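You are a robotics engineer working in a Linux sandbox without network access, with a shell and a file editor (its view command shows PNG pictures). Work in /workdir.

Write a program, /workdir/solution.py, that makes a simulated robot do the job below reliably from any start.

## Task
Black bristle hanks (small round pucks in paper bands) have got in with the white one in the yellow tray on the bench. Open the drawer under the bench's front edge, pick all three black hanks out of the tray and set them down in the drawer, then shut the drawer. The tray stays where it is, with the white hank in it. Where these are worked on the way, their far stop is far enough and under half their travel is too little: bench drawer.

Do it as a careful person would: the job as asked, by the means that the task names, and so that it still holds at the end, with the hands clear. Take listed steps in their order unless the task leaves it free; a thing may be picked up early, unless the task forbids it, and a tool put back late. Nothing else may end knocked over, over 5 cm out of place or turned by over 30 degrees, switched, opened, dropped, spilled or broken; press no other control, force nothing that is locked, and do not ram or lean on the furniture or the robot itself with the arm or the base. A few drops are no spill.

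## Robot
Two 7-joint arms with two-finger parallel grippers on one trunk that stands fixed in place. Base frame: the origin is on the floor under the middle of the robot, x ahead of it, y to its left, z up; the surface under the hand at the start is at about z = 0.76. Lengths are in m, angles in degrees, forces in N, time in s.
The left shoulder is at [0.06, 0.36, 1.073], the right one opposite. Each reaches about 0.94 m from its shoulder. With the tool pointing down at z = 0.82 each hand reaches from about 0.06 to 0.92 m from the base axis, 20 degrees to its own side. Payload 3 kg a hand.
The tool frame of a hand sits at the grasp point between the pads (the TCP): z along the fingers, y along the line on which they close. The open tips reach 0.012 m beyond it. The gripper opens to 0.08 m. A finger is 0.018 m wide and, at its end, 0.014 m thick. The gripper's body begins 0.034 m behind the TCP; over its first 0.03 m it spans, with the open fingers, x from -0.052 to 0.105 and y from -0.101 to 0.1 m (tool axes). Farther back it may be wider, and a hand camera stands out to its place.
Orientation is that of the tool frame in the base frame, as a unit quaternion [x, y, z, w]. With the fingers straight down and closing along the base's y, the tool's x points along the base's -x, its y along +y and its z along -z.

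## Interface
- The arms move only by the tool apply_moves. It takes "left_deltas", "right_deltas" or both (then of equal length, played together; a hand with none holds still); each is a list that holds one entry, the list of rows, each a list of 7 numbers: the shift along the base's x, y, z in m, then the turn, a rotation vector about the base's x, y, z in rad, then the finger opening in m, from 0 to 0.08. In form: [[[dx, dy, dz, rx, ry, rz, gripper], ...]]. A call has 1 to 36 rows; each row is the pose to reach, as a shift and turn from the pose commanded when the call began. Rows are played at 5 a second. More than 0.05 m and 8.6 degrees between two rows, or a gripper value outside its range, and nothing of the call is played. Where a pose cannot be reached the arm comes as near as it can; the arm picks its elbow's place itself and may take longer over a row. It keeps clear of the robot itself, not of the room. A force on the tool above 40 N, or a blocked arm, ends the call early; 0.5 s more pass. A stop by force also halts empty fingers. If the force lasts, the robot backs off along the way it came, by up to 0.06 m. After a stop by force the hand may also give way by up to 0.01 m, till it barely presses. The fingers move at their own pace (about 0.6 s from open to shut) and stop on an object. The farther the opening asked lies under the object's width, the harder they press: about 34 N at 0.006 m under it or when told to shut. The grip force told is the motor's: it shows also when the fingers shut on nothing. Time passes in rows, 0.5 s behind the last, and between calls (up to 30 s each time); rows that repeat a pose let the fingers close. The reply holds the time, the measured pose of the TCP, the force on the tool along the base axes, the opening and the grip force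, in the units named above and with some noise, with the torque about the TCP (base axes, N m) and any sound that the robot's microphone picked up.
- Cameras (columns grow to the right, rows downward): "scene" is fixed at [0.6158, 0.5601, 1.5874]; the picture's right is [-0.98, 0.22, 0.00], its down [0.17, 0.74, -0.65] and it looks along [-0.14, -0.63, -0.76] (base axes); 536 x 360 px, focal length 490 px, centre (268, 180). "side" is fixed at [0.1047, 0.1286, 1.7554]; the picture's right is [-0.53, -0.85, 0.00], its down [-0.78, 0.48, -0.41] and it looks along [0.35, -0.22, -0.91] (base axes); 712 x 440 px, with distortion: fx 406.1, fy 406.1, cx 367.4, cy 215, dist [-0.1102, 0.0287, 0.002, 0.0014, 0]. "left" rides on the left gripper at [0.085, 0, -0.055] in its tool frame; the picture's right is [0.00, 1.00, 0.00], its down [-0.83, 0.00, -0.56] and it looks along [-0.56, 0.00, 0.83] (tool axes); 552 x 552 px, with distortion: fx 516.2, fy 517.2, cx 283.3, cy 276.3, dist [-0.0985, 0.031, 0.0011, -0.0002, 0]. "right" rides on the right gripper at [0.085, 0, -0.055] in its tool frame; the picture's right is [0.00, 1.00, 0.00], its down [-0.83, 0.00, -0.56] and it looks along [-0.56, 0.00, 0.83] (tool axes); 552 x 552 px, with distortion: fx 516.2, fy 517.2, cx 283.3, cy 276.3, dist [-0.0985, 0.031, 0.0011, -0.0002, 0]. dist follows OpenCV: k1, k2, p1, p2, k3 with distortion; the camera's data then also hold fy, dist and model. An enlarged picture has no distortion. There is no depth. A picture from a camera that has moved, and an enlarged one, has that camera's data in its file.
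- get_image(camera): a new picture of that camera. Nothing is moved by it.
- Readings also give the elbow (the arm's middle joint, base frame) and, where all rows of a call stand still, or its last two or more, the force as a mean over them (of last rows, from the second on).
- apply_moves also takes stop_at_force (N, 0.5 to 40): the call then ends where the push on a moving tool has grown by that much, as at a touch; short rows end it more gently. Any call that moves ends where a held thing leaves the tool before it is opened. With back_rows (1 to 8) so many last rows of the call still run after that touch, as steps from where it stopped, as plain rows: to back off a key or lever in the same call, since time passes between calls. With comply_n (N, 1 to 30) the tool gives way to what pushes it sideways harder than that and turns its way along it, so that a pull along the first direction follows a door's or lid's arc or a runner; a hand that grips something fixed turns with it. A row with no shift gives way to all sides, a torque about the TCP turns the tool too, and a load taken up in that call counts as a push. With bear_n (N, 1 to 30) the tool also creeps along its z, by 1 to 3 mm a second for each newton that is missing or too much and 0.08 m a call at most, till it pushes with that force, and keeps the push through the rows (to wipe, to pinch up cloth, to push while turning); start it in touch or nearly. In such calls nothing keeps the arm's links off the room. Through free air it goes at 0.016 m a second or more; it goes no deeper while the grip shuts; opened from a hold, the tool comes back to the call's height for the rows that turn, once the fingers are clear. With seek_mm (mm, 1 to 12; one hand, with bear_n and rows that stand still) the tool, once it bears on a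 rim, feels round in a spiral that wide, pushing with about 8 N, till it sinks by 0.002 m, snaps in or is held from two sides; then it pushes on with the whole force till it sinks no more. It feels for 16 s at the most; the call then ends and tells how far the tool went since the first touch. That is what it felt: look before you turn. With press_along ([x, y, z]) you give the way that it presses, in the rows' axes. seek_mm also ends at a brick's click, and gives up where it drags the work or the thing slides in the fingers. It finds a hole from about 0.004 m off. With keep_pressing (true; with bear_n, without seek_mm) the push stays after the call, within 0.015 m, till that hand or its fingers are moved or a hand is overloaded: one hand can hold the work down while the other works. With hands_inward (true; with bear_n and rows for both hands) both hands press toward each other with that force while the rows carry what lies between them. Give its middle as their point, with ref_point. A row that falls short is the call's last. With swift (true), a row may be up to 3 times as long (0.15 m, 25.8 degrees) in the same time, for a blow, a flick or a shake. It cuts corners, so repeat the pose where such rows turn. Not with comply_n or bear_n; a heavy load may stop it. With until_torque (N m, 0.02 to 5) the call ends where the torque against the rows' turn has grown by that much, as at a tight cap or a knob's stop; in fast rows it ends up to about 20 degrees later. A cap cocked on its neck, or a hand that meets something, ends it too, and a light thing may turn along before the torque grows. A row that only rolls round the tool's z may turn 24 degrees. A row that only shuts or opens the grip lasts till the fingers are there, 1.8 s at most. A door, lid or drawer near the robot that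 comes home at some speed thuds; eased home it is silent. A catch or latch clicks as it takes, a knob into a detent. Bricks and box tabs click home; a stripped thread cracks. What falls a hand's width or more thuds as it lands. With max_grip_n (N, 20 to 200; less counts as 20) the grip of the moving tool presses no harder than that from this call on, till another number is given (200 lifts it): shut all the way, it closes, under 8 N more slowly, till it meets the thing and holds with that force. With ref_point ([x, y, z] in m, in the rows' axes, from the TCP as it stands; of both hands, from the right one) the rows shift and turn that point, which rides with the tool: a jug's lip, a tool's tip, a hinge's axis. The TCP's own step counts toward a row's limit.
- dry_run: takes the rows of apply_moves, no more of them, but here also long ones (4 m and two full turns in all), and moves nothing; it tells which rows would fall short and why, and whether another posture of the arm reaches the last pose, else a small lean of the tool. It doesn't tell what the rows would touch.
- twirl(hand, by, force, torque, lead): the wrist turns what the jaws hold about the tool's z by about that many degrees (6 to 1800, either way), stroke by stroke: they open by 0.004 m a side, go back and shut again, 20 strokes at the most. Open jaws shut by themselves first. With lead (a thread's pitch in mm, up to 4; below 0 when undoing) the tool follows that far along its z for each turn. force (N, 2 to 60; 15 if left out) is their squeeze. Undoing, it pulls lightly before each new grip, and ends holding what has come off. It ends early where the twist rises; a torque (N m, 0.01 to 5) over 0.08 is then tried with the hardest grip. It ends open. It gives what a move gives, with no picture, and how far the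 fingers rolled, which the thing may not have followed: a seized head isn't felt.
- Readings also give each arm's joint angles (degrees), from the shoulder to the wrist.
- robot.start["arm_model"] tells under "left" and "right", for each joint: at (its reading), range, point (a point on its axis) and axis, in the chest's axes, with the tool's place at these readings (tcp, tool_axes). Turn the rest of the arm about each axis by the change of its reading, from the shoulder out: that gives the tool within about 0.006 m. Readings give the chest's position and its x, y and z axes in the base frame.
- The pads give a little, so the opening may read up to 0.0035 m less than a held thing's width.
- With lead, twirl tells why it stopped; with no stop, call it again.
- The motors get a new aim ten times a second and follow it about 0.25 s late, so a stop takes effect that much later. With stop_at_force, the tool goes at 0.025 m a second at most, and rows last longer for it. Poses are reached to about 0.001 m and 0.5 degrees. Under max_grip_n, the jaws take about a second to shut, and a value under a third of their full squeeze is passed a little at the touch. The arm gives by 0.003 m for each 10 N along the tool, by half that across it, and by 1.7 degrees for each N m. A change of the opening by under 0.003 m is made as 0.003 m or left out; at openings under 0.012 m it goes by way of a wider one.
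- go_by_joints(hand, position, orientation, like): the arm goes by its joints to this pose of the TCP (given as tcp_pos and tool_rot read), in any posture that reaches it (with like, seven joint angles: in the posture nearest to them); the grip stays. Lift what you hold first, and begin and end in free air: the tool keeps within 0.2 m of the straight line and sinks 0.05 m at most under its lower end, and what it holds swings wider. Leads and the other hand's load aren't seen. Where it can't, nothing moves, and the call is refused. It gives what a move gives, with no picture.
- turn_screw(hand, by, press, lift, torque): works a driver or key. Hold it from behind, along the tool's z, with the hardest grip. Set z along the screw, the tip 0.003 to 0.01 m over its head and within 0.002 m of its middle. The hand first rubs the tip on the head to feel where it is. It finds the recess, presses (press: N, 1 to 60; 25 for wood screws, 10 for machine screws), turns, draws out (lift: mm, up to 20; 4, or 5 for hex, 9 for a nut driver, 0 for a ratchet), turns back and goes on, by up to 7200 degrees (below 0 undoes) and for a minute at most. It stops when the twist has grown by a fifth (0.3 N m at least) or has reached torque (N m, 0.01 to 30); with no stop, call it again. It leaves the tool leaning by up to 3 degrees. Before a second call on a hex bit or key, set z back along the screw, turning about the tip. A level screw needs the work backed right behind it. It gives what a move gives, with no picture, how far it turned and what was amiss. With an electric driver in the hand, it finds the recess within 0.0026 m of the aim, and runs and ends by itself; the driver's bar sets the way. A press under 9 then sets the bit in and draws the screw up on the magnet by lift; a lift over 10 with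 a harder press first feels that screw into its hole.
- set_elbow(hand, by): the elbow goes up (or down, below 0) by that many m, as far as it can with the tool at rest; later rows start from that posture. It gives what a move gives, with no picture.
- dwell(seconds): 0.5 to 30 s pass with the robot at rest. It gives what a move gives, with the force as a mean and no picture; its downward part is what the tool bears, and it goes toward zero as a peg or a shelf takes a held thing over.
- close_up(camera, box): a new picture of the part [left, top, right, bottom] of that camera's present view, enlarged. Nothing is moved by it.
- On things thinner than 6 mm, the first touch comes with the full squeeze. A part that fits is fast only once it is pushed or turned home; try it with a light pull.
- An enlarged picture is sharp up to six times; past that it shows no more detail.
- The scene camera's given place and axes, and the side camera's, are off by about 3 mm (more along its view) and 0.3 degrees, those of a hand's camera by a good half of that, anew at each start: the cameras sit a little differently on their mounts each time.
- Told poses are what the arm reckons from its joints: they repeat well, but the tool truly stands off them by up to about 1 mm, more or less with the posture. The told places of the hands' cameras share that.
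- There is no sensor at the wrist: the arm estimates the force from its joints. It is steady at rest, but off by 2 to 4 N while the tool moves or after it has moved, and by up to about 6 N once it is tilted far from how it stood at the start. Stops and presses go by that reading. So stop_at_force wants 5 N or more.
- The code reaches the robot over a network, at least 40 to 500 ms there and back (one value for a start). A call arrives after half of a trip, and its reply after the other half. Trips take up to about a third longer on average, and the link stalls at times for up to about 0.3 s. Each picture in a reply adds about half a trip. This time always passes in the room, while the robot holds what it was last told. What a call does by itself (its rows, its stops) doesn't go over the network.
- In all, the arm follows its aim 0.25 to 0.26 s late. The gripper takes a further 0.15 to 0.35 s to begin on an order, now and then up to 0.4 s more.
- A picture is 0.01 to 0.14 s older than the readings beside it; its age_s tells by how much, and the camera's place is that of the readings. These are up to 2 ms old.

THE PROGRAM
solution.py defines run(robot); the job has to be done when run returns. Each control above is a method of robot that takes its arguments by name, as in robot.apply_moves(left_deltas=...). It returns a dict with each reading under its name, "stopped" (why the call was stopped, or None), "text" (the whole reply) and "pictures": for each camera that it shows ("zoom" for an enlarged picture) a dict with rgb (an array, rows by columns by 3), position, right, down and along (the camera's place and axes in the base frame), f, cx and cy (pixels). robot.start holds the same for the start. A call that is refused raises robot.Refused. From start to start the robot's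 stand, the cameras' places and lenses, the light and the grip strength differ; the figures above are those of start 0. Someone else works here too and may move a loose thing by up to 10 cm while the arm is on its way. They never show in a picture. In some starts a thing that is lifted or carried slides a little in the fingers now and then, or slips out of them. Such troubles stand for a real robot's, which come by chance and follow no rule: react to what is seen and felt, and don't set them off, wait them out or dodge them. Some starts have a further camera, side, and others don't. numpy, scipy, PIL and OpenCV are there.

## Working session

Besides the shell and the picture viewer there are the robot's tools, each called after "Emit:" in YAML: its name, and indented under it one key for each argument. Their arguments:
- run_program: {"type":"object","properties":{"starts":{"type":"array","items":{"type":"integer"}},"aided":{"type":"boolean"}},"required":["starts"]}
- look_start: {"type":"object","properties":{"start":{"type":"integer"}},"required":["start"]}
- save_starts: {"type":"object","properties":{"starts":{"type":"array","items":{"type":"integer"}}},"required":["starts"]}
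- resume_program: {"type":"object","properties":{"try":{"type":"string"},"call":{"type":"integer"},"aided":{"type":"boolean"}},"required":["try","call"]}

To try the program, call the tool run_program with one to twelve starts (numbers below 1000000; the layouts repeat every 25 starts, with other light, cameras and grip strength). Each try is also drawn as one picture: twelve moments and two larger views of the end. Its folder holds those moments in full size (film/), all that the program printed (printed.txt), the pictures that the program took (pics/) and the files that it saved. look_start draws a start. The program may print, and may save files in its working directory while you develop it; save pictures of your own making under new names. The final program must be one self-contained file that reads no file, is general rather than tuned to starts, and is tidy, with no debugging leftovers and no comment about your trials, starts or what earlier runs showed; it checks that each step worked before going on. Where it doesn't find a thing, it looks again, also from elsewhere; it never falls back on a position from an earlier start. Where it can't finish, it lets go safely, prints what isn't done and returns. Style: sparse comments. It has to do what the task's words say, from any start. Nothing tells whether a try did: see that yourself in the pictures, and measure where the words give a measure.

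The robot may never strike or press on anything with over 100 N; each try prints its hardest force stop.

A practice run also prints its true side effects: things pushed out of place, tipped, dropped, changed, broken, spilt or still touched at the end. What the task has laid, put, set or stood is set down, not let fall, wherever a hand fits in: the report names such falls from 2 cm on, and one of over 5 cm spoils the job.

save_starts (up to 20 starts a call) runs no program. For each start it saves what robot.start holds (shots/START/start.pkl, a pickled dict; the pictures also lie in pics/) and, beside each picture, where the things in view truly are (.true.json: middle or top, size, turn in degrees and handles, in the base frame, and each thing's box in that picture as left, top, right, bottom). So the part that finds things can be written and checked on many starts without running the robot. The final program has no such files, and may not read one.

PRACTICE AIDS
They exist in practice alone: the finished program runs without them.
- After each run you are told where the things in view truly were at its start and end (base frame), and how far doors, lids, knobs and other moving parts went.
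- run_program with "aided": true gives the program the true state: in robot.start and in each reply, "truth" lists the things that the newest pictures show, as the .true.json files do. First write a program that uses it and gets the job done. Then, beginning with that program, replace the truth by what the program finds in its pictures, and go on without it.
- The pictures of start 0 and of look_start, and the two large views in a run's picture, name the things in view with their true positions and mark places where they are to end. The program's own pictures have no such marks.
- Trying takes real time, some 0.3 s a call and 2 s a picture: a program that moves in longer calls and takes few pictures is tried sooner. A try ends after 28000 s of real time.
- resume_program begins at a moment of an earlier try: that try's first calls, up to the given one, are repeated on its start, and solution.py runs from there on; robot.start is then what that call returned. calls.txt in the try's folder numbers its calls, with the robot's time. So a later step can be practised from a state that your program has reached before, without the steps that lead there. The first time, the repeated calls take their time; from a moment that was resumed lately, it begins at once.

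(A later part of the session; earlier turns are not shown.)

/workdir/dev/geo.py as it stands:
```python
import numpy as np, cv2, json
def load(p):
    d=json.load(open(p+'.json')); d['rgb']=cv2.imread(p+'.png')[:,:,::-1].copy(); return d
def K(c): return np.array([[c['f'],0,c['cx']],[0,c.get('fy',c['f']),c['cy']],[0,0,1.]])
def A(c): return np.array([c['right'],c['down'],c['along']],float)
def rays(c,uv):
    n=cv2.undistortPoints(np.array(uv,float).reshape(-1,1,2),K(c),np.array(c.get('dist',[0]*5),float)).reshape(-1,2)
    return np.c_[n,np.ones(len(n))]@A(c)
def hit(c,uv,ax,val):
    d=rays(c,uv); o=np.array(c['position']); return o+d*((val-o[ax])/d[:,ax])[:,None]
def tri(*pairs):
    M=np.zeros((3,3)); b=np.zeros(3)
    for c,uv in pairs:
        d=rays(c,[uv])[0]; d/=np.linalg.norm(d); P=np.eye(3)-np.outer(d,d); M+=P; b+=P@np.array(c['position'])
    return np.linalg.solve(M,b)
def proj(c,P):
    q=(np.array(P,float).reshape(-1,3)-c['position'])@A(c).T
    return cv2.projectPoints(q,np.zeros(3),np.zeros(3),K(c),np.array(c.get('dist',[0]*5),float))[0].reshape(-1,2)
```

View /workdir/dev/m.png

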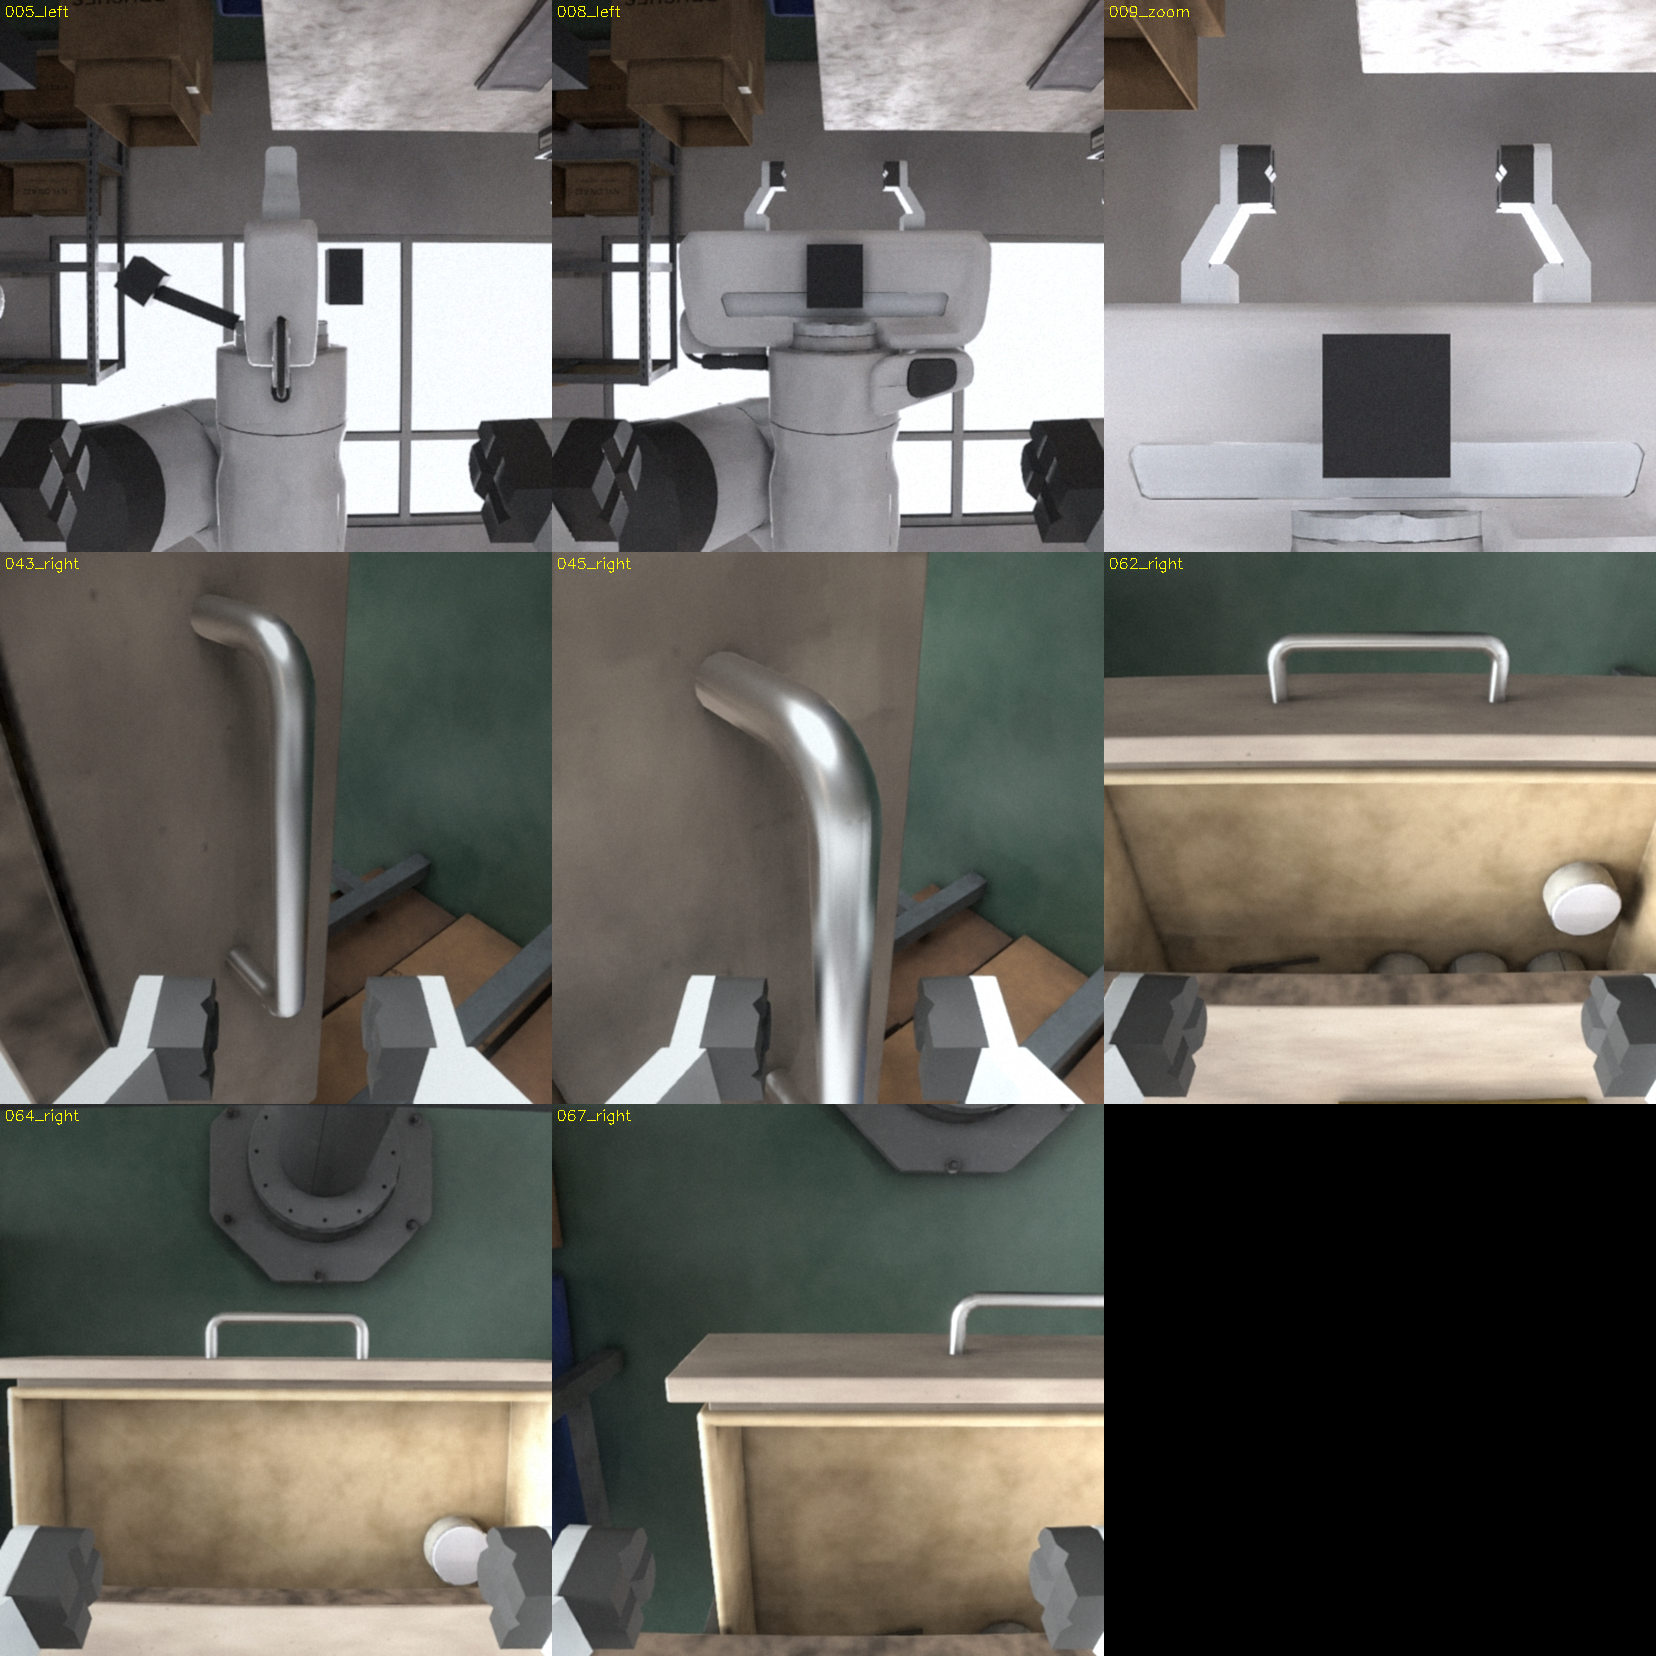

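View /workdir/dev/m2.png

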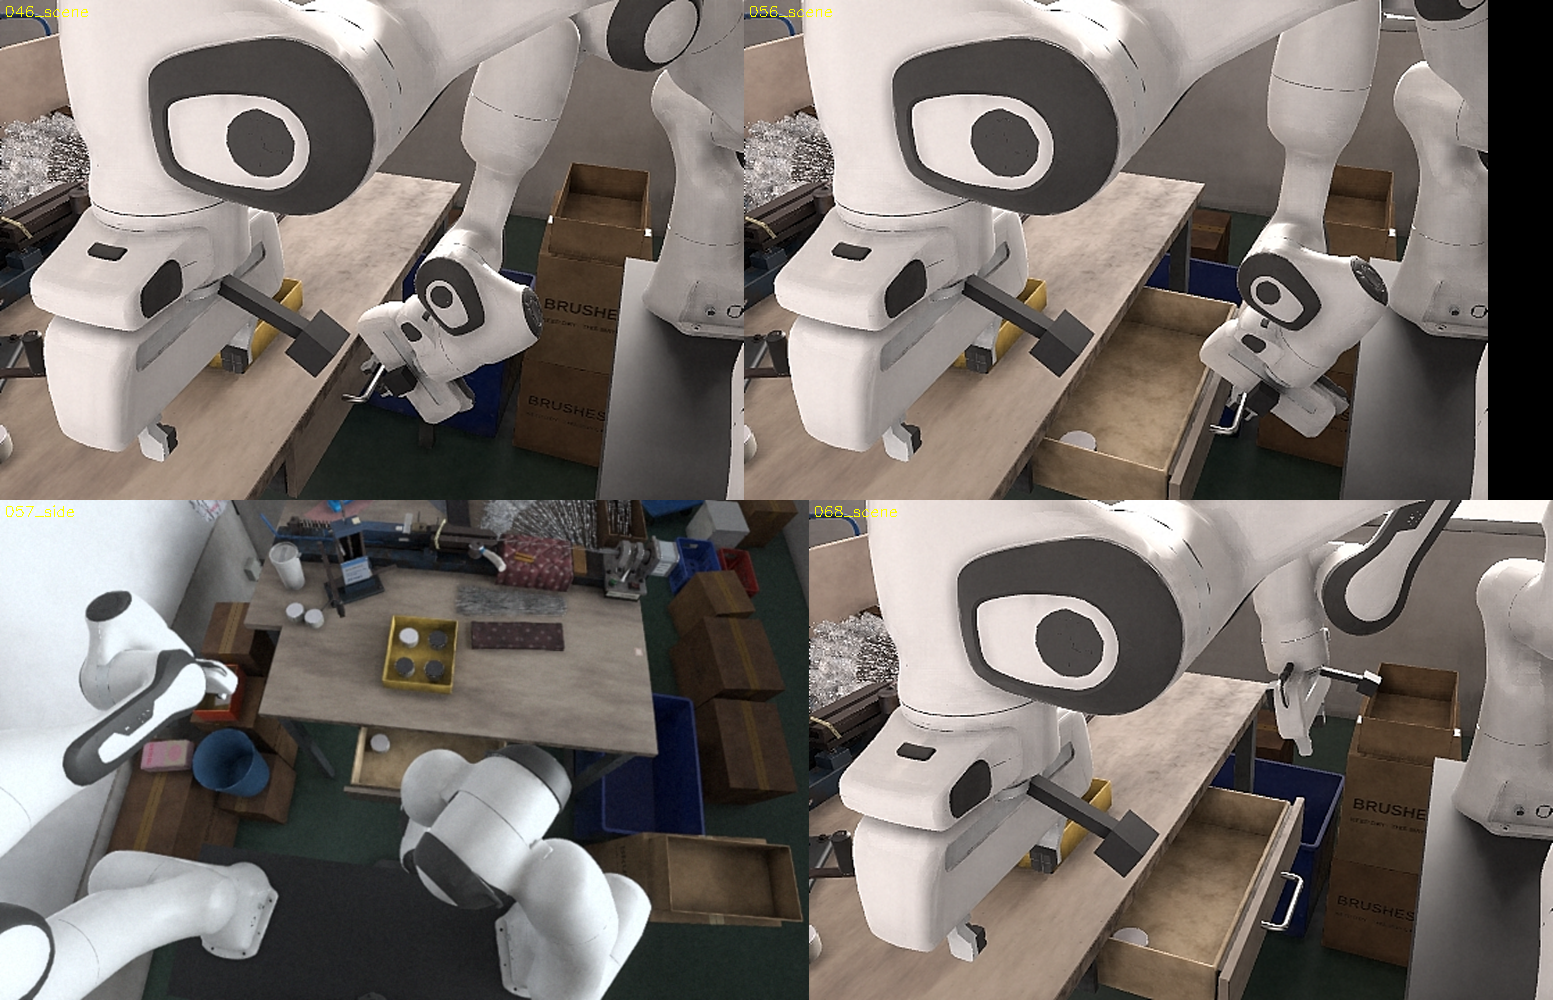

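```bash
cd /workdir/dev; python3 -c "
from geo import *
np.set_printoptions(precision=4,suppress=True)
P='../runs/005_start3/pics/'
a=load(P+'062_right'); b=load(P+'064_right'); c=load(P+'067_right')
print(a['position'],b['position'],c['position'])
# handle at x=0.3325
print('bar',tri((a,(285,88)),(b,(286,214))))
print('front top outer',tri((a,(285,185)),(b,(286,253))))
print('front top inner',tri((a,(285,210)),(b,(286,275))))
print('wall top outer',tri((a,(285,219)),(b,(286,284))))
print('wall top inner',tri((a,(285,231)),(b,(286,294))))
print('corner outer',tri((b,(8,284)),(c,(146,309))))
print('corner inner',tri((b,(16,294)),(c,(156,321))))
print('floor corner',hit(b,[[65,297],[510,299]],2,0.648),hit(c,[[190,323]],2,0.648))
print('front corner', hit(c,[[114,274]],2,0.727))
print('bench edge',hit(b,[[283,500]],2,0.76),hit(a,[[283,453]],2,0.76))
"
python3 - <<'E'
import pickle, numpy as np, cv2
# finger symmetry column in the start pictures
for n in range(30):
    s=pickle.load(open(f'/workdir/shots/{n}/start.pkl','rb'))
    out=[]
    for h in('left','right'):
        p=s['pictures'][h]
        out.append((p['f'],p['cx'],p['cy'],list(p['dist'][:2])))
    if n%6==0: print(n,out)
E
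```

```text
[0.2631, -0.07, 0.9545] [0.355, -0.0694, 1.0901] [0.281, -0.1992, 0.9747]
bar [ 0.3333 -0.0678  0.677 ]
front top outer [ 0.3631 -0.068   0.7344]
front top inner [ 0.3786 -0.0679  0.7294]
wall top outer [ 0.3851 -0.0679  0.7264]
wall top inner [ 0.3923 -0.0678  0.7258]
corner outer [ 0.3869 -0.273   0.7212]
corner inner [ 0.3947 -0.2685  0.7189]
floor corner [[ 0.4042 -0.2613  0.648 ]
 [ 0.4036  0.1288  0.648 ]] [[ 0.428  -0.2645  0.648 ]]
front corner [[ 0.3653 -0.2864  0.727 ]]
bench edge [[ 0.5277 -0.0692  0.76  ]] [[ 0.526  -0.0689  0.76  ]]
0 [(516.2, 283.3, 276.3, [np.float64(-0.0985), np.float64(0.031)]), (516.2, 283.3, 276.3, [np.float64(-0.0985), np.float64(0.031)])]
6 [(516.2, 283.3, 276.3, [np.float64(-0.0985), np.float64(0.031)]), (516.2, 283.3, 276.3, [np.float64(-0.0985), np.float64(0.031)])]
12 [(516.2, 283.3, 276.3, [np.float64(-0.0985), np.float64(0.031)]), (516.2, 283.3, 276.3, [np.float64(-0.0985), np.float64(0.031)])]
18 [(516.2, 283.3, 276.3, [np.float64(-0.0985), np.float64(0.031)]), (516.2, 283.3, 276.3, [np.float64(-0.0985), np.float64(0.031)])]
24 [(516.2, 283.3, 276.3, [np.float64(-0.0985), np.float64(0.031)]), (516.2, 283.3, 276.3, [np.float64(-0.0985), np.float64(0.031)])]
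```

```bash
cd /workdir/dev; cat > part_head.py <<'E'
"""Open the bench drawer, move the black hanks from the yellow tray into it, and shut it."""
from dataclasses import dataclass, replace

import cv2
import numpy as np
from scipy.spatial.transform import Rotation

BENCH_Z = 0.76
HANK_R, HANK_TOP_R, HANK_H = 0.0275, 0.026, 0.028
TRAY_FLOOR, TRAY_RIM, TRAY_WALL = BENCH_Z + 0.004, BENCH_Z + 0.045, 0.004
UP = np.array([0.0, 0.0, 1.0])


def turn(axis, degrees):
    return Rotation.from_euler(axis, degrees, degrees=True).as_matrix()


def box_points(xs, ys, zs):
    return np.array([(x, y, z) for x in xs for y in ys for z in zs])


def finger_points(opening, side):
    """Corners of one finger in the tool frame."""
    profile = [(0.012, 0, 0.0155), (-0.006, 0, 0.017), (-0.014, 0.002, 0.022), (-0.022, 0.006, 0.027),
               (-0.034, 0.006, 0.027)]
    return np.array([(x, side * (opening / 2 + y), z) for z, inner, outer in profile
                     for y in (inner, outer) for x in (-0.0098, 0, 0.0098)])

E
cat > part_vision.py <<'E'

# ---------------------------------------------------------------- seeing

class View:
    """One picture of a hand's camera, with the fingers masked out."""

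    def __init__(self, picture, tcp, rot, opening, shift=0.0):
        self.rgb = np.asarray(picture["rgb"], np.float32)
        self.eye = np.array(picture["position"], float) + shift * rot[:, 1]
        self.axes = np.array([picture[k] for k in ("right", "down", "along")], float)
        self.focal = np.array([picture["f"], picture.get("fy", picture["f"])], float)
        self.centre = np.array([picture["cx"], picture["cy"]], float)
        self.dist = np.array(picture.get("dist", np.zeros(5)), float)
        fingers = np.zeros(self.rgb.shape[:2], np.uint8)
        for side in (-1, 1):
            outline = self.project(tcp + finger_points(opening, side) @ rot.T)
            cv2.fillConvexPoly(fingers, cv2.convexHull(outline.astype(np.int32)), 1)
        self.clear = 1 - cv2.dilate(fingers, np.ones((35, 35), np.uint8))

    def project(self, points):
        local = (points - self.eye) @ self.axes.T
        depth = np.maximum(local[..., 2], 0.01)
        x, y = local[..., 0] / depth, local[..., 1] / depth
        k1, k2, p1, p2, k3 = self.dist
        r2 = x * x + y * y
        gain = 1 + r2 * (k1 + r2 * (k2 + r2 * k3))
        u = x * gain + 2 * p1 * x * y + p2 * (r2 + 2 * x * x)
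        v = y * gain + 2 * p2 * x * y + p1 * (r2 + 2 * y * y)
        return np.clip(np.stack([u, v], -1) * self.focal + self.centre, -9999, 9999)

    def sample(self, points):
        """Colours at a 2-D array of points in space, and which of them are in sight."""
        pixels = self.project(points).astype(np.float32)
        colours = cv2.remap(self.rgb, pixels, None, cv2.INTER_LINEAR, borderMode=cv2.BORDER_REPLICATE)
        return colours, cv2.remap(self.clear, pixels, None, cv2.INTER_NEAREST) > 0


def grid(centre, half_x, half_y, z, yaw=0.0, step=0.001):
    """Points of a level patch; rows run along its x, columns along its y."""
    x, y = np.meshgrid(np.arange(-half_x, half_x, step), np.arange(-half_y, half_y, step), indexing="ij")
    return np.stack([x, y, np.zeros_like(x)], -1) @ turn("z", yaw).T + (centre[0], centre[1], z)


def tones(rgb):
    """Brightness, redness and yellowness on a log scale, which shade hardly changes."""
    r, g, b = np.moveaxis(np.log(rgb + 12), -1, 0)
    return np.stack([(r + g + b) / 3, 2 * (r - g), r + g - 2 * b], -1)


def blur(image, sigma):
    return cv2.GaussianBlur(image, (0, 0), sigma)


def shrink(mask, size):
    return cv2.erode(mask.astype(np.uint8), np.ones((size, size), np.uint8)) > 0


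@dataclass
class Hank:
    top: np.ndarray
    black: bool
    radius: float = HANK_TOP_R
    info: tuple = ()


def ring_scores(tone, seen):
    """How much of a hank-sized ring round each point lies along an edge."""
    gx, gy = (cv2.Sobel(blur(tone, 1.0), cv2.CV_32F, *order, scale=1 / 8) for order in ((0, 1), (1, 0)))
    twice = ((gx + 1j * gy) ** 2).sum(-1)
    twice *= shrink(seen, 5) / (np.abs(twice) + 0.025 ** 2)
    x, y = np.mgrid[-32:33, -32:33]
    ring = np.exp(-0.5 * ((np.hypot(x, y) - 1000 * HANK_TOP_R) / 1.2) ** 2)
    ring = ring / ring.sum() * np.exp(2j * np.arctan2(y, x))
    return sum(cv2.filter2D(part(twice).astype(np.float32), -1, part(ring), borderType=cv2.BORDER_CONSTANT)
               for part in (np.real, np.imag))


def fit_top(view, top):
    """Fit a circle to the rim of the plain disc that lies about `top`."""
    angles = np.linspace(0, 2 * np.pi, 72, endpoint=False)
    spokes = np.stack([np.cos(angles), np.sin(angles), 0 * angles], -1)
    radii = np.arange(0.004, 0.040, 0.00025)
    inner = radii < 0.018
    for _ in range(2):
        rgb, seen = view.sample(top + spokes[:, None] * radii[:, None])
        if seen[:, inner].mean() < 0.6:
            return None
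        tone = cv2.GaussianBlur(tones(rgb), (5, 1), 1.2)
        face = np.median(tone[:, inner][seen[:, inner]], 0)
        off = np.linalg.norm(tone - face, axis=-1)
        spread = np.percentile(off[:, inner][seen[:, inner]], 80)
        beyond = (off > max(0.17, 2.0 * spread)) & (radii > 0.019)
        first = beyond.argmax(1)
        usable = beyond.any(1) & seen[np.arange(len(angles)), np.minimum(first + 4, len(radii) - 1)]
        if usable.sum() < 36:
            return None
        terms, reach = np.c_[spokes[usable, :2], np.ones(usable.sum())], radii[first[usable]]
        fit = np.array([0, 0, np.median(reach)])
        for scale in (0.003, 0.002, 0.001, 0.0007, 0.0005):
            weight = 1 / (1 + ((terms @ fit - reach) / scale) ** 2)
            fit = np.linalg.lstsq(terms * weight[:, None], reach * weight, rcond=None)[0]
        top = top + (fit[0], fit[1], 0)
    round_share = (np.abs(terms @ fit - reach) < 0.0012).sum() / len(angles)
    around = (radii > 0.033) & seen
    ground = np.percentile(np.log(rgb[around].max(-1) + 12), 60)
    return top, fit[2], round_share, spread, face, face[0] - ground


def find_hanks(view, centre, half, floor, debug=None):
    """Hanks that stand on a surface of the given height, within a square patch."""
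    points = grid(centre, half, half, floor + HANK_H)
    rgb, seen = view.sample(points)
    score = ring_scores(tones(rgb), seen)
    peaks = np.argwhere((score > 0.25) & (score == cv2.dilate(score, np.ones((15, 15), np.uint8))))
    hanks = []
    for i, j in sorted(peaks, key=lambda p: -score[p[0], p[1]])[:30]:
        if any(np.linalg.norm(h.top - points[i, j]) < 0.04 for h in hanks):
            continue
        fit = fit_top(view, points[i, j])
        if fit is None:
            continue
        top, radius, round_share, spread, face, lighter = fit
        if debug is not None:
            debug.append((top, score[i, j], radius, round_share, spread, *face, lighter))
        if round_share > 0.5 and spread < 0.15 and abs(face[2]) < 0.4 and 0.022 < radius < 0.031:
            hanks.append(Hank(top, lighter < 0.0, radius, (score[i, j], round_share, spread, *face, lighter)))
    return hanks


@dataclass
class Tray:
    centre: np.ndarray
    half: np.ndarray
    yaw: float

    def holds(self, point):
        local = (point[:2] - self.centre) @ turn("z", self.yaw)[:2, :2]
        return bool(np.all(np.abs(local) < self.half))


def find_tray(view, centre):
    """The tray's footprint is where its yellow outline covers both the bench and the rim's level."""
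    covered, whole = [], True
    for z in (BENCH_Z, TRAY_RIM):
        points = grid(centre, 0.3, 0.35, z)
        rgb, seen = view.sample(points)
        r, g, b = np.moveaxis(blur(rgb, 0.7) + 4, -1, 0)
        yellowness = (np.minimum(r, g) - b) / np.maximum(r, g)
        core = (yellowness > 0.4) & (g > 0.65 * r) & (r > 0.95 * g) & seen & (r > 45)
        count, labels, stats, _ = cv2.connectedComponentsWithStats(core.astype(np.uint8))
        if count < 2 or stats[1:, cv2.CC_STAT_AREA].max() < 2500:
            return None
        blob = (labels == 1 + stats[1:, cv2.CC_STAT_AREA].argmax()).astype(np.uint8)
        near = cv2.dilate(blob, np.ones((9, 9), np.uint8)) > 0
        outline = np.argwhere(near & seen & (yellowness > 0.27) & (r > 45))
        hull = np.zeros(seen.shape, np.uint8)
        cv2.fillConvexPoly(hull, cv2.convexHull(outline[:, ::-1].astype(np.int32)), 1)
        whole &= bool(seen[near].all())
        covered.append(hull > 0)
    (x, y), size, angle = cv2.minAreaRect(points[covered[0] & covered[1]][:, :2].astype(np.float32))
    if angle > 45:
        size, angle = size[::-1], angle - 90
    return Tray(np.array([x, y]), np.array(size) / 2, angle), whole

E
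cat > t_hank.py <<'E'
import pickle, json, time
exec(open('part_head.py').read()+open('part_vision.py').read())
np.set_printoptions(precision=3,suppress=True,linewidth=200)
for n in range(30):
    s=pickle.load(open(f'../shots/{n}/start.pkl','rb'))
    T={}
    for c in s['pictures']:
        for t in json.load(open(f'../shots/{n}/pics/000_{c}.true.json'))['things']:
            T[(t['name'],tuple(t['centre']))]=t
    T=list(T.values())
    tr=[t for t in T if t['name']=='yellow hank tray'][0]
    for h in ('left','right'):
        v=View(s['pictures'][h],np.array(s[h+'_tcp_pos']),Rotation.from_quat(s[h+'_tool_rot']).as_matrix(),s[h+'_width'])
        t0=time.time(); H=find_hanks(v,(0.75,0.1),0.35,TRAY_FLOOR); t1=time.time()
        for k in H:
            t=min([t for t in T if 'bristle hank' in t['name']],key=lambda t:np.linalg.norm(np.array(t['centre'][:2])-k.top[:2]))
            print(n,h,t['name'][:5],k.black,'z',t['centre'][2],'err',(k.top[:2]-t['centre'][:2])*1000,'r %.1f'%(k.radius*1000),np.array(k.info))
print(t1-t0)
E
python3 t_hank.py
```

```text
0 left brist False z 0.778 err [-1.741 -0.938] r 25.3 [ 0.963  1.     0.011  5.448  0.094 -0.02   0.647]
0 left black True z 0.778 err [-2.056 -0.455] r 24.5 [ 0.947  0.931  0.029  4.482  0.136  0.002 -0.587]
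0 left black True z 0.778 err [-1.815 -0.195] r 24.9 [ 0.931  0.917  0.032  4.446  0.137 -0.008 -0.224]
0 left brist False z 0.774 err [-6.3   -3.022] r 25.5 [ 0.878  0.847  0.015  5.381  0.094 -0.044  0.435]
0 left black True z 0.778 err [-1.448  0.219] r 24.5 [ 0.681  0.722  0.045  4.479  0.13  -0.016 -0.489]
0 left brist False z 0.774 err [11.719 59.321] r 25.6 [ 0.581  0.722  0.014  5.401  0.094 -0.046  0.573]
0 right black True z 0.778 err [-2.188 -4.019] r 24.5 [ 0.737  0.833  0.034  4.409  0.149 -0.002 -0.166]Traceback (most recent call last):
  File "/workdir/dev/t_hank.py", line 11, in <module>
    tr=[t for t in T if t['name']=='yellow hank tray'][0]
       ~~~~~~~~~~~~~~~~~~~~~~~~~~~~~~~~~~~~~~~~~~~~~~~^^^
IndexError: list index out of range
```

```bash
cd /workdir/dev; sed -i "/^    tr=/d" t_hank.py; python3 t_hank.py > t.txt; grep -c . t.txt; grep "z 0.778" t.txt | awk 'NR%2==0' | cut -c1-130 | head -70; echo; grep -E "black False|brist True" t.txt; tail -1 t.txt
```

```text
97
0 left black True z 0.778 err [-2.056 -0.455] r 24.5 [ 0.947  0.931  0.029  4.482  0.136  0.002 -0.587]
0 left black True z 0.778 err [-1.448  0.219] r 24.5 [ 0.681  0.722  0.045  4.479  0.13  -0.016 -0.489]
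1 left black False z 0.778 err [138.35  292.588] r 25.0 [0.881 0.972 0.013 5.251 0.158 0.116 0.398]
2 left brist False z 0.778 err [-3.356 -0.369] r 24.6 [0.833 0.875 0.008 5.575 0.    0.067 0.498]
3 left black True z 0.778 err [-2.223 -0.881] r 24.3 [ 0.952  0.958  0.046  4.628  0.054 -0.074 -0.463]
3 left black True z 0.778 err [-1.605  0.696] r 24.3 [ 0.577  0.639  0.06   4.636  0.044 -0.075 -0.326]
4 left brist False z 0.778 err [ 33.387 288.383] r 25.4 [0.868 0.958 0.017 5.351 0.114 0.036 0.345]
4 left black True z 0.778 err [-2.22  -0.365] r 23.8 [ 0.703  0.694  0.034  4.669  0.148  0.075 -0.522]
5 left brist False z 0.778 err [ 3.228 -2.805] r 25.4 [ 0.96   1.     0.006  5.586  0.    -0.     0.513]
5 left black True z 0.778 err [ 2.811 -2.033] r 24.6 [ 0.644  0.694  0.043  4.706  0.197  0.161 -0.542]
6 left black True z 0.778 err [-1.104  1.059] r 24.2 [ 0.958  0.944  0.025  4.471  0.127  0.101 -0.524]
7 left black True z 0.778 err [2.13  0.659] r 24.1 [ 0.536  0.583  0.027  4.573  0.176  0.159 -0.622]
8 left black True z 0.778 err [-2.386  2.035] r 24.0 [ 0.946  0.958  0.042  4.552  0.091 -0.007 -0.592]
8 left brist False z 0.778 err [ 37.787 291.489] r 25.2 [ 0.861  0.847  0.021  5.418  0.044 -0.045  0.417]
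9 left black True z 0.778 err [-1.889  0.464] r 24.4 [ 0.96   1.     0.03   4.715  0.134  0.072 -0.542]
10 left black True z 0.778 err [0.157 2.501] r 23.9 [ 0.927  0.944  0.053  4.562  0.175  0.131 -0.63 ]
11 left black True z 0.778 err [-1.738  0.054] r 24.5 [ 0.94   0.958  0.02   4.341  0.209  0.138 -0.649]
11 right black True z 0.778 err [-3.784  1.807] r 24.0 [ 0.591  0.667  0.053  4.257  0.231  0.126 -0.555]
12 left brist False z 0.778 err [ 2.121 -1.636] r 25.4 [0.941 0.958 0.012 5.506 0.177 0.189 0.621]
13 left black True z 0.778 err [-1.24   1.118] r 23.8 [ 0.896  0.958  0.026  4.407  0.167  0.106 -0.588]
13 left black False z 0.778 err [138.491 289.94 ] r 25.5 [0.686 0.667 0.02  5.282 0.134 0.079 0.329]
17 left brist False z 0.778 err [ 38.677 288.676] r 25.2 [ 0.858  0.944  0.016  5.301  0.025 -0.044  0.455]
18 left black True z 0.778 err [-2.552 -0.152] r 24.1 [ 0.942  0.944  0.035  4.755  0.123  0.024 -0.553]
18 left brist False z 0.778 err [-2.949 -0.527] r 25.3 [0.778 0.764 0.009 5.585 0.    0.    0.541]
20 left black True z 0.778 err [-0.468  0.765] r 24.5 [ 0.951  0.972  0.044  4.57   0.244  0.199 -0.649]
20 right black True z 0.778 err [ 0.284 -3.922] r 24.4 [ 0.955  1.     0.053  4.51   0.212  0.165 -0.619]
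21 left black False z 0.778 err [ 3.463 82.977] r 25.4 [ 0.953  1.     0.008  5.32   0.111 -0.035  0.686]
21 left black True z 0.778 err [ 2.26  -0.274] r 24.8 [ 0.908  0.931  0.046  4.309  0.153 -0.009 -0.344]
23 left black True z 0.778 err [-4.173  1.956] r 24.1 [ 0.951  0.972  0.042  4.42   0.132  0.065 -0.617]
24 left brist False z 0.778 err [-0.936 -4.238] r 25.6 [0.775 0.847 0.012 5.476 0.12  0.073 0.645]
25 left black True z 0.778 err [0.081 4.989] r 24.3 [ 0.656  0.708  0.044  4.532  0.143  0.121 -0.684]
27 left black False z 0.778 err [-1.432 85.204] r 24.7 [0.725 0.736 0.008 5.36  0.107 0.07  0.733]
28 left brist False z 0.778 err [-1.657  1.482] r 25.2 [0.963 1.    0.01  5.315 0.127 0.029 0.641]
28 right black True z 0.778 err [-2.433 -2.054] r 24.3 [ 0.887  0.986  0.049  4.449  0.135 -0.013 -0.424]
29 left black False z 0.778 err [-6.563 86.196] r 24.3 [0.62  0.653 0.011 5.574 0.043 0.004 0.639]
29 right black True z 0.778 err [-5.804 -3.734] r 24.3 [ 0.573  0.667  0.053  4.172  0.208  0.107 -0.167]

1 left black False z 0.778 err [138.35  292.588] r 25.0 [0.881 0.972 0.013 5.251 0.158 0.116 0.398]
12 right black False z 0.778 err [ 2.77  -1.523] r 24.8 [0.463 0.542 0.044 4.408 0.099 0.018 0.026]
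13 left black False z 0.778 err [-0.929 84.254] r 24.6 [0.78  0.722 0.01  5.412 0.123 0.085 0.595]
13 left black False z 0.778 err [138.491 289.94 ] r 25.5 [0.686 0.667 0.02  5.282 0.134 0.079 0.329]
21 left black False z 0.778 err [ 3.463 82.977] r 25.4 [ 0.953  1.     0.008  5.32   0.111 -0.035  0.686]
27 left black False z 0.778 err [-1.432 85.204] r 24.7 [0.725 0.736 0.008 5.36  0.107 0.07  0.733]
29 left black False z 0.778 err [129.799 290.457] r 25.3 [0.859 0.931 0.016 5.486 0.171 0.056 0.361]
29 left black False z 0.778 err [-6.563 86.196] r 24.3 [0.62  0.653 0.011 5.574 0.043 0.004 0.639]
0.10562610626220703
```

```bash
cd /workdir/dev; cat > t_plan.py <<'E'
exec(open('part_head.py').read()+open('part_vision.py').read())
np.set_printoptions(precision=4,suppress=True,linewidth=200)
DOWN=np.diag([-1.,1,-1])
def attitude(yaw,tilt=0,lean=0): return Rotation.from_euler('ZYX',[yaw,-tilt,lean],degrees=True).as_matrix()@DOWN
def hand_points(opening):
    z=np.arange(0.012,-0.035,-0.003)
    thick=np.interp(-z,[-0.012,0.006,0.022],[0.0155,0.017,0.027])
    wide=np.interp(-z,[0.006,0.022],[0.009,0.0105])
    f=[(a*w,s*(opening/2+t*o),zz) for zz,t,w in zip(z,thick,wide) for a in(-1,0,1) for s in(-1,1) for o in (1,0)]
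    body=box_points((-0.02,0.02),np.arange(-0.102,0.103,0.006),(-0.034,))
    ends=box_points(np.arange(-0.02,0.021,0.008),(-0.102,0.102),(-0.034,-0.06,-0.09))
    box=box_points((-0.053,),np.arange(-0.018,0.019,0.006),(-0.044,-0.065,-0.085))
    cam=np.vstack([box_points((x,),np.arange(-0.021,0.022,0.006),(z,)) for x,z in((0.04,-0.083),(0.06,-0.075),(0.072,-0.066),(0.082,-0.056),(0.093,-0.049),(0.11,-0.06),(0.108,-0.075))])
    return np.vstack([f,body,ends,box,cam])
def sdf(P,c,half,top,r=0):
    q=np.abs(P[...,:2]-c)-half
    dxy=np.linalg.norm(np.maximum(q,0),axis=-1)+np.minimum(q.max(-1),0)-r
    dz=P[...,2]-top
    return np.hypot(np.maximum(dxy,0),np.maximum(dz,0))+np.minimum(np.maximum(dxy,dz),0)
def spare(side,tcp,R):
    v=np.array([0.06,0.36*side,1.073])-(tcp-0.207*R[:,2]); a=v@R[:,2]; b=np.linalg.norm(v-a*R[:,2])
    return 0.719-np.hypot(a,b-0.088)
for (dx,dy) in((0,0),(0,0.05),(0,0.1),(0.05,0)):
    c=np.array([0.753+dx,-0.014+dy]); hs=[np.array([x+dx,y+dy]) for x,y in((0.705,-0.056),(0.705,0.028),(0.805,-0.056),(0.805,0.028))]
    walls=[(c+(s*0.108,0),np.array([0.002,0.095]),0.805) for s in(-1,1)]+[(c+(0,s*0.093),np.array([0.11,0.002]),0.805) for s in(-1,1)]
    print('stand',dx,dy)
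    for i in range(3):
        obs=walls+[(h,np.zeros(2),0.792,0.0275) for h in hs[i+1:]]
        for side in(-1,1):
          out=[]
          for name,tilts in(('down',range(0,41,4)),('up',range(-4,-41,-4))):
            best=None
            P=hand_points(0.066)
            for tilt in tilts:
                for yaw in range(-70,216,5):
                    R=attitude(-side*yaw,tilt)
                    tcp=np.r_[hs[i],0.783]-0.003*R[:,2]
                    if spare(side,tcp,R)<0.010: continue
                    W=tcp+P@R.T
                    cl=min(sdf(W,*o).min() for o in obs)
                    sc=cl-abs(tilt)*0.00005
                    if best is None or sc>best[0]: best=(sc,round(cl*1000,1),-side*yaw,tilt)
            out.append((name,best and best[1:]))
          print('  hank',i,'LR'[side<0],[(n,b and (float(b[0]),b[1],b[2])) for n,b in out])
E
python3 t_plan.py
```

```text
stand 0 0
  hank 0 R [('down', (5.1, 125, 4)), ('up', (8.1, 50, -16))]
  hank 0 L [('down', (8.1, -125, 16)), ('up', (8.1, 55, -16))]
  hank 1 R [('down', (8.1, 125, 16)), ('up', (8.1, -55, -16))]
  hank 1 L [('down', (5.1, -125, 4)), ('up', (8.1, -50, -16))]
  hank 2 R [('down', (7.5, -50, 16)), ('up', (7.5, 130, -16))]
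  hank 2 L [('down', (3.7, -45, 24)), ('up', (2.0, -215, -24))]
stand 0 0.05
  hank 0 R [('down', (5.1, 125, 4)), ('up', (8.1, 50, -16))]
  hank 0 L [('down', (8.1, -125, 16)), ('up', (8.1, 55, -16))]
  hank 1 R [('down', (8.1, 125, 16)), ('up', (8.1, -55, -16))]
  hank 1 L [('down', (5.1, -125, 4)), ('up', (8.1, -50, -16))]
  hank 2 R [('down', (2.5, 55, 12)), ('up', (2.0, 145, -24))]
  hank 2 L [('down', (7.5, -50, 16)), ('up', (2.0, -215, -24))]
stand 0 0.1
  hank 0 R [('down', (5.1, 125, 4)), ('up', (6.4, 50, -8))]
  hank 0 L [('down', (8.1, -125, 16)), ('up', (8.1, 55, -16))]
  hank 1 R [('down', (4.5, 45, 12)), ('up', (3.7, -70, -24))]
  hank 1 L [('down', (5.1, -125, 4)), ('up', (8.1, -50, -16))]
  hank 2 R [('down', (2.1, 65, 24)), ('up', (-1.1, 180, -24))]
  hank 2 L [('down', (7.5, -50, 16)), ('up', (2.0, -215, -24))]
stand 0.05 0
  hank 0 R [('down', (5.1, 125, 4)), ('up', (6.4, 50, -8))]
  hank 0 L [('down', (4.5, -45, 12)), ('up', (1.3, -215, -20))]
  hank 1 R [('down', (4.9, 50, 4)), ('up', (3.7, -70, -24))]
  hank 1 L [('down', (5.1, -125, 4)), ('up', (5.1, 55, -4))]
  hank 2 R [('down', (0.2, -30, 40)), ('up', (0.2, 150, -40))]
  hank 2 L [('down', None), ('up', None)]
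```

```bash
cd /workdir/dev; python3 -c "
from geo import *
np.set_printoptions(precision=4,suppress=True)
d=load('../runs/004_start3/pics/028_right')
im=d['rgb']
cv2.imwrite('m.png',cv2.resize(im[120:330,110:360,::-1],None,fx=4,fy=4,interpolation=cv2.INTER_CUBIC))
for v in (260,300):
  row=im[v,130:200].astype(int).sum(1); print(v,row)
  print(hit(d,[[u,v] for u in (138,140,142,144,146,148,150,152,154)],2,0.805)[:,1])
"
python3 - <<'E'
src=open('/workdir/dev/t_plan.py').read().split("for (dx,dy) in")[0]
import os; os.chdir('/workdir/dev'); exec(src)
for (dx,dy,side) in((0,0,-1),(0,0.05,-1),(0,0.1,1),(0.05,0,-1)):
    c=np.array([0.753+dx,-0.014+dy]); hs=[np.array([x+dx,y+dy]) for x,y in((0.705,-0.056),(0.705,0.028),(0.805,-0.056),(0.805,0.028))]
    walls=[(c+(s*0.108,0),np.array([0.002,0.095]),0.805) for s in(-1,1)]+[(c+(0,s*0.093),np.array([0.11,0.002]),0.805) for s in(-1,1)]
    print('stand',dx,dy)
    for i in (0,1,2):
      obs=walls+[(h,np.zeros(2),0.792,0.0275) for h in hs[i+1:]]
      for zg in (0.783,0.785,0.787):
          out=[]
          for name,tilts in(('down',range(0,41,2)),('up',range(-4,-41,-2))):
            best=None
            P=hand_points(0.065)
            for tilt in tilts:
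                for yaw in range(-80,216,5):
                    R=attitude(-side*yaw,tilt)
                    tcp=np.r_[hs[i],zg]-0.003*R[:,2]
                    if spare(side,tcp,R)<0.008: continue
                    W=tcp+P@R.T
                    cl=min(sdf(W,*o).min() for o in obs)
                    sc=cl-abs(tilt)*0.0002
                    if best is None or sc>best[0]: best=(sc,round(cl*1000,1),-side*yaw,tilt)
            out.append((name,best and best[1:]))
          print('  hank',i,zg,[(n,b and (float(b[0]),b[1],b[2])) for n,b in out])
E
```

```text
260 [459 456 456 457 464 459 452 491 592 643 638 583 504 435 401 391 387 384
 394 378 370 370 365 354 352 344 329 315 297 294 279 261 245 223 206 198
 188 179 173 165 155 155 147 138 132 141 146 146 162 170 176 181 187 193
 194 199 202 209 212 211 214 217 209 206 201 208 203 200 205 207]
[-0.1062 -0.1054 -0.1047 -0.1039 -0.1031 -0.1023 -0.1015 -0.1007 -0.0999]
300 [443 430 430 435 435 420 429 422 432 431 427 416 417 415 419 491 609 636
 597 542 477 436 424 410 417 419 417 403 384 384 377 369 359 350 327 308
 296 292 269 251 239 232 235 228 222 223 226 228 213 197 187 192 193 193
 201 207 210 225 231 229 237 240 243 251 249 249 259 257 252 252]
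[-0.1093 -0.1085 -0.1077 -0.1068 -0.106  -0.1052 -0.1043 -0.1035 -0.1027]
stand 0 0
  hank 0 0.783 [('down', (5.5, 125, 4)), ('up', (8.7, 50, -14))]
  hank 0 0.785 [('down', (6.1, 125, 2)), ('up', (9.6, 50, -16))]
  hank 0 0.787 [('down', (6.8, 125, 2)), ('up', (10.8, 55, -18))]
  hank 1 0.783 [('down', (8.7, 130, 14)), ('up', (8.7, -50, -14))]
  hank 1 0.785 [('down', (9.6, 130, 16)), ('up', (9.6, -50, -16))]
  hank 1 0.787 [('down', (10.8, 125, 18)), ('up', (10.8, -55, -18))]
  hank 2 0.783 [('down', (7.8, -50, 16)), ('up', (7.8, 130, -16))]
  hank 2 0.785 [('down', (8.9, -50, 18)), ('up', (8.9, 130, -18))]
  hank 2 0.787 [('down', (9.1, -50, 16)), ('up', (9.1, 130, -16))]
stand 0 0.05
  hank 0 0.783 [('down', (5.5, 125, 4)), ('up', (8.7, 50, -14))]
  hank 0 0.785 [('down', (6.1, 125, 2)), ('up', (9.6, 50, -16))]
  hank 0 0.787 [('down', (6.8, 125, 2)), ('up', (10.3, 55, -16))]
  hank 1 0.783 [('down', (8.7, 130, 14)), ('up', (8.7, -50, -14))]
  hank 1 0.785 [('down', (9.6, 130, 16)), ('up', (9.6, -50, -16))]
  hank 1 0.787 [('down', (10.8, 125, 18)), ('up', (10.8, -55, -18))]
  hank 2 0.783 [('down', (2.8, 55, 12)), ('up', (1.9, 145, -22))]
  hank 2 0.785 [('down', (3.2, 60, 12)), ('up', (2.5, 145, -22))]
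  hank 2 0.787 [('down', (4.3, 55, 12)), ('up', (4.4, 140, -28))]
stand 0 0.1
  hank 0 0.783 [('down', (8.7, -130, 14)), ('up', (8.7, 50, -14))]
  hank 0 0.785 [('down', (9.6, -130, 16)), ('up', (9.6, 50, -16))]
  hank 0 0.787 [('down', (10.8, -125, 18)), ('up', (10.8, 55, -18))]
  hank 1 0.783 [('down', (5.5, -125, 4)), ('up', (8.7, -50, -14))]
  hank 1 0.785 [('down', (6.1, -125, 2)), ('up', (9.6, -50, -16))]
  hank 1 0.787 [('down', (6.8, -125, 2)), ('up', (10.8, -55, -18))]
  hank 2 0.783 [('down', (7.8, -50, 16)), ('up', (-0.7, -215, -6))]
  hank 2 0.785 [('down', (8.9, -50, 18)), ('up', (-0.7, -215, -6))]
  hank 2 0.787 [('down', (9.1, -50, 16)), ('up', (0.8, -215, -6))]
stand 0.05 0
  hank 0 0.783 [('down', (5.5, 125, 4)), ('up', (7.4, 50, -10))]
  hank 0 0.785 [('down', (6.1, 125, 2)), ('up', (8.1, 55, -10))]
  hank 0 0.787 [('down', (6.8, 125, 2)), ('up', (8.9, 55, -10))]
  hank 1 0.783 [('down', (5.2, 50, 4)), ('up', (2.3, 130, -4))]
  hank 1 0.785 [('down', (6.0, 50, 4)), ('up', (3.5, 130, -4))]
  hank 1 0.787 [('down', (6.8, 50, 4)), ('up', (5.2, 125, -4))]
  hank 2 0.783 [('down', (0.4, 60, 26)), ('up', (-1.4, 205, -20))]
  hank 2 0.785 [('down', (2.0, 65, 30)), ('up', (-1.3, 215, -20))]
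  hank 2 0.787 [('down', (4.1, 65, 28)), ('up', (-1.3, 215, -20))]
```

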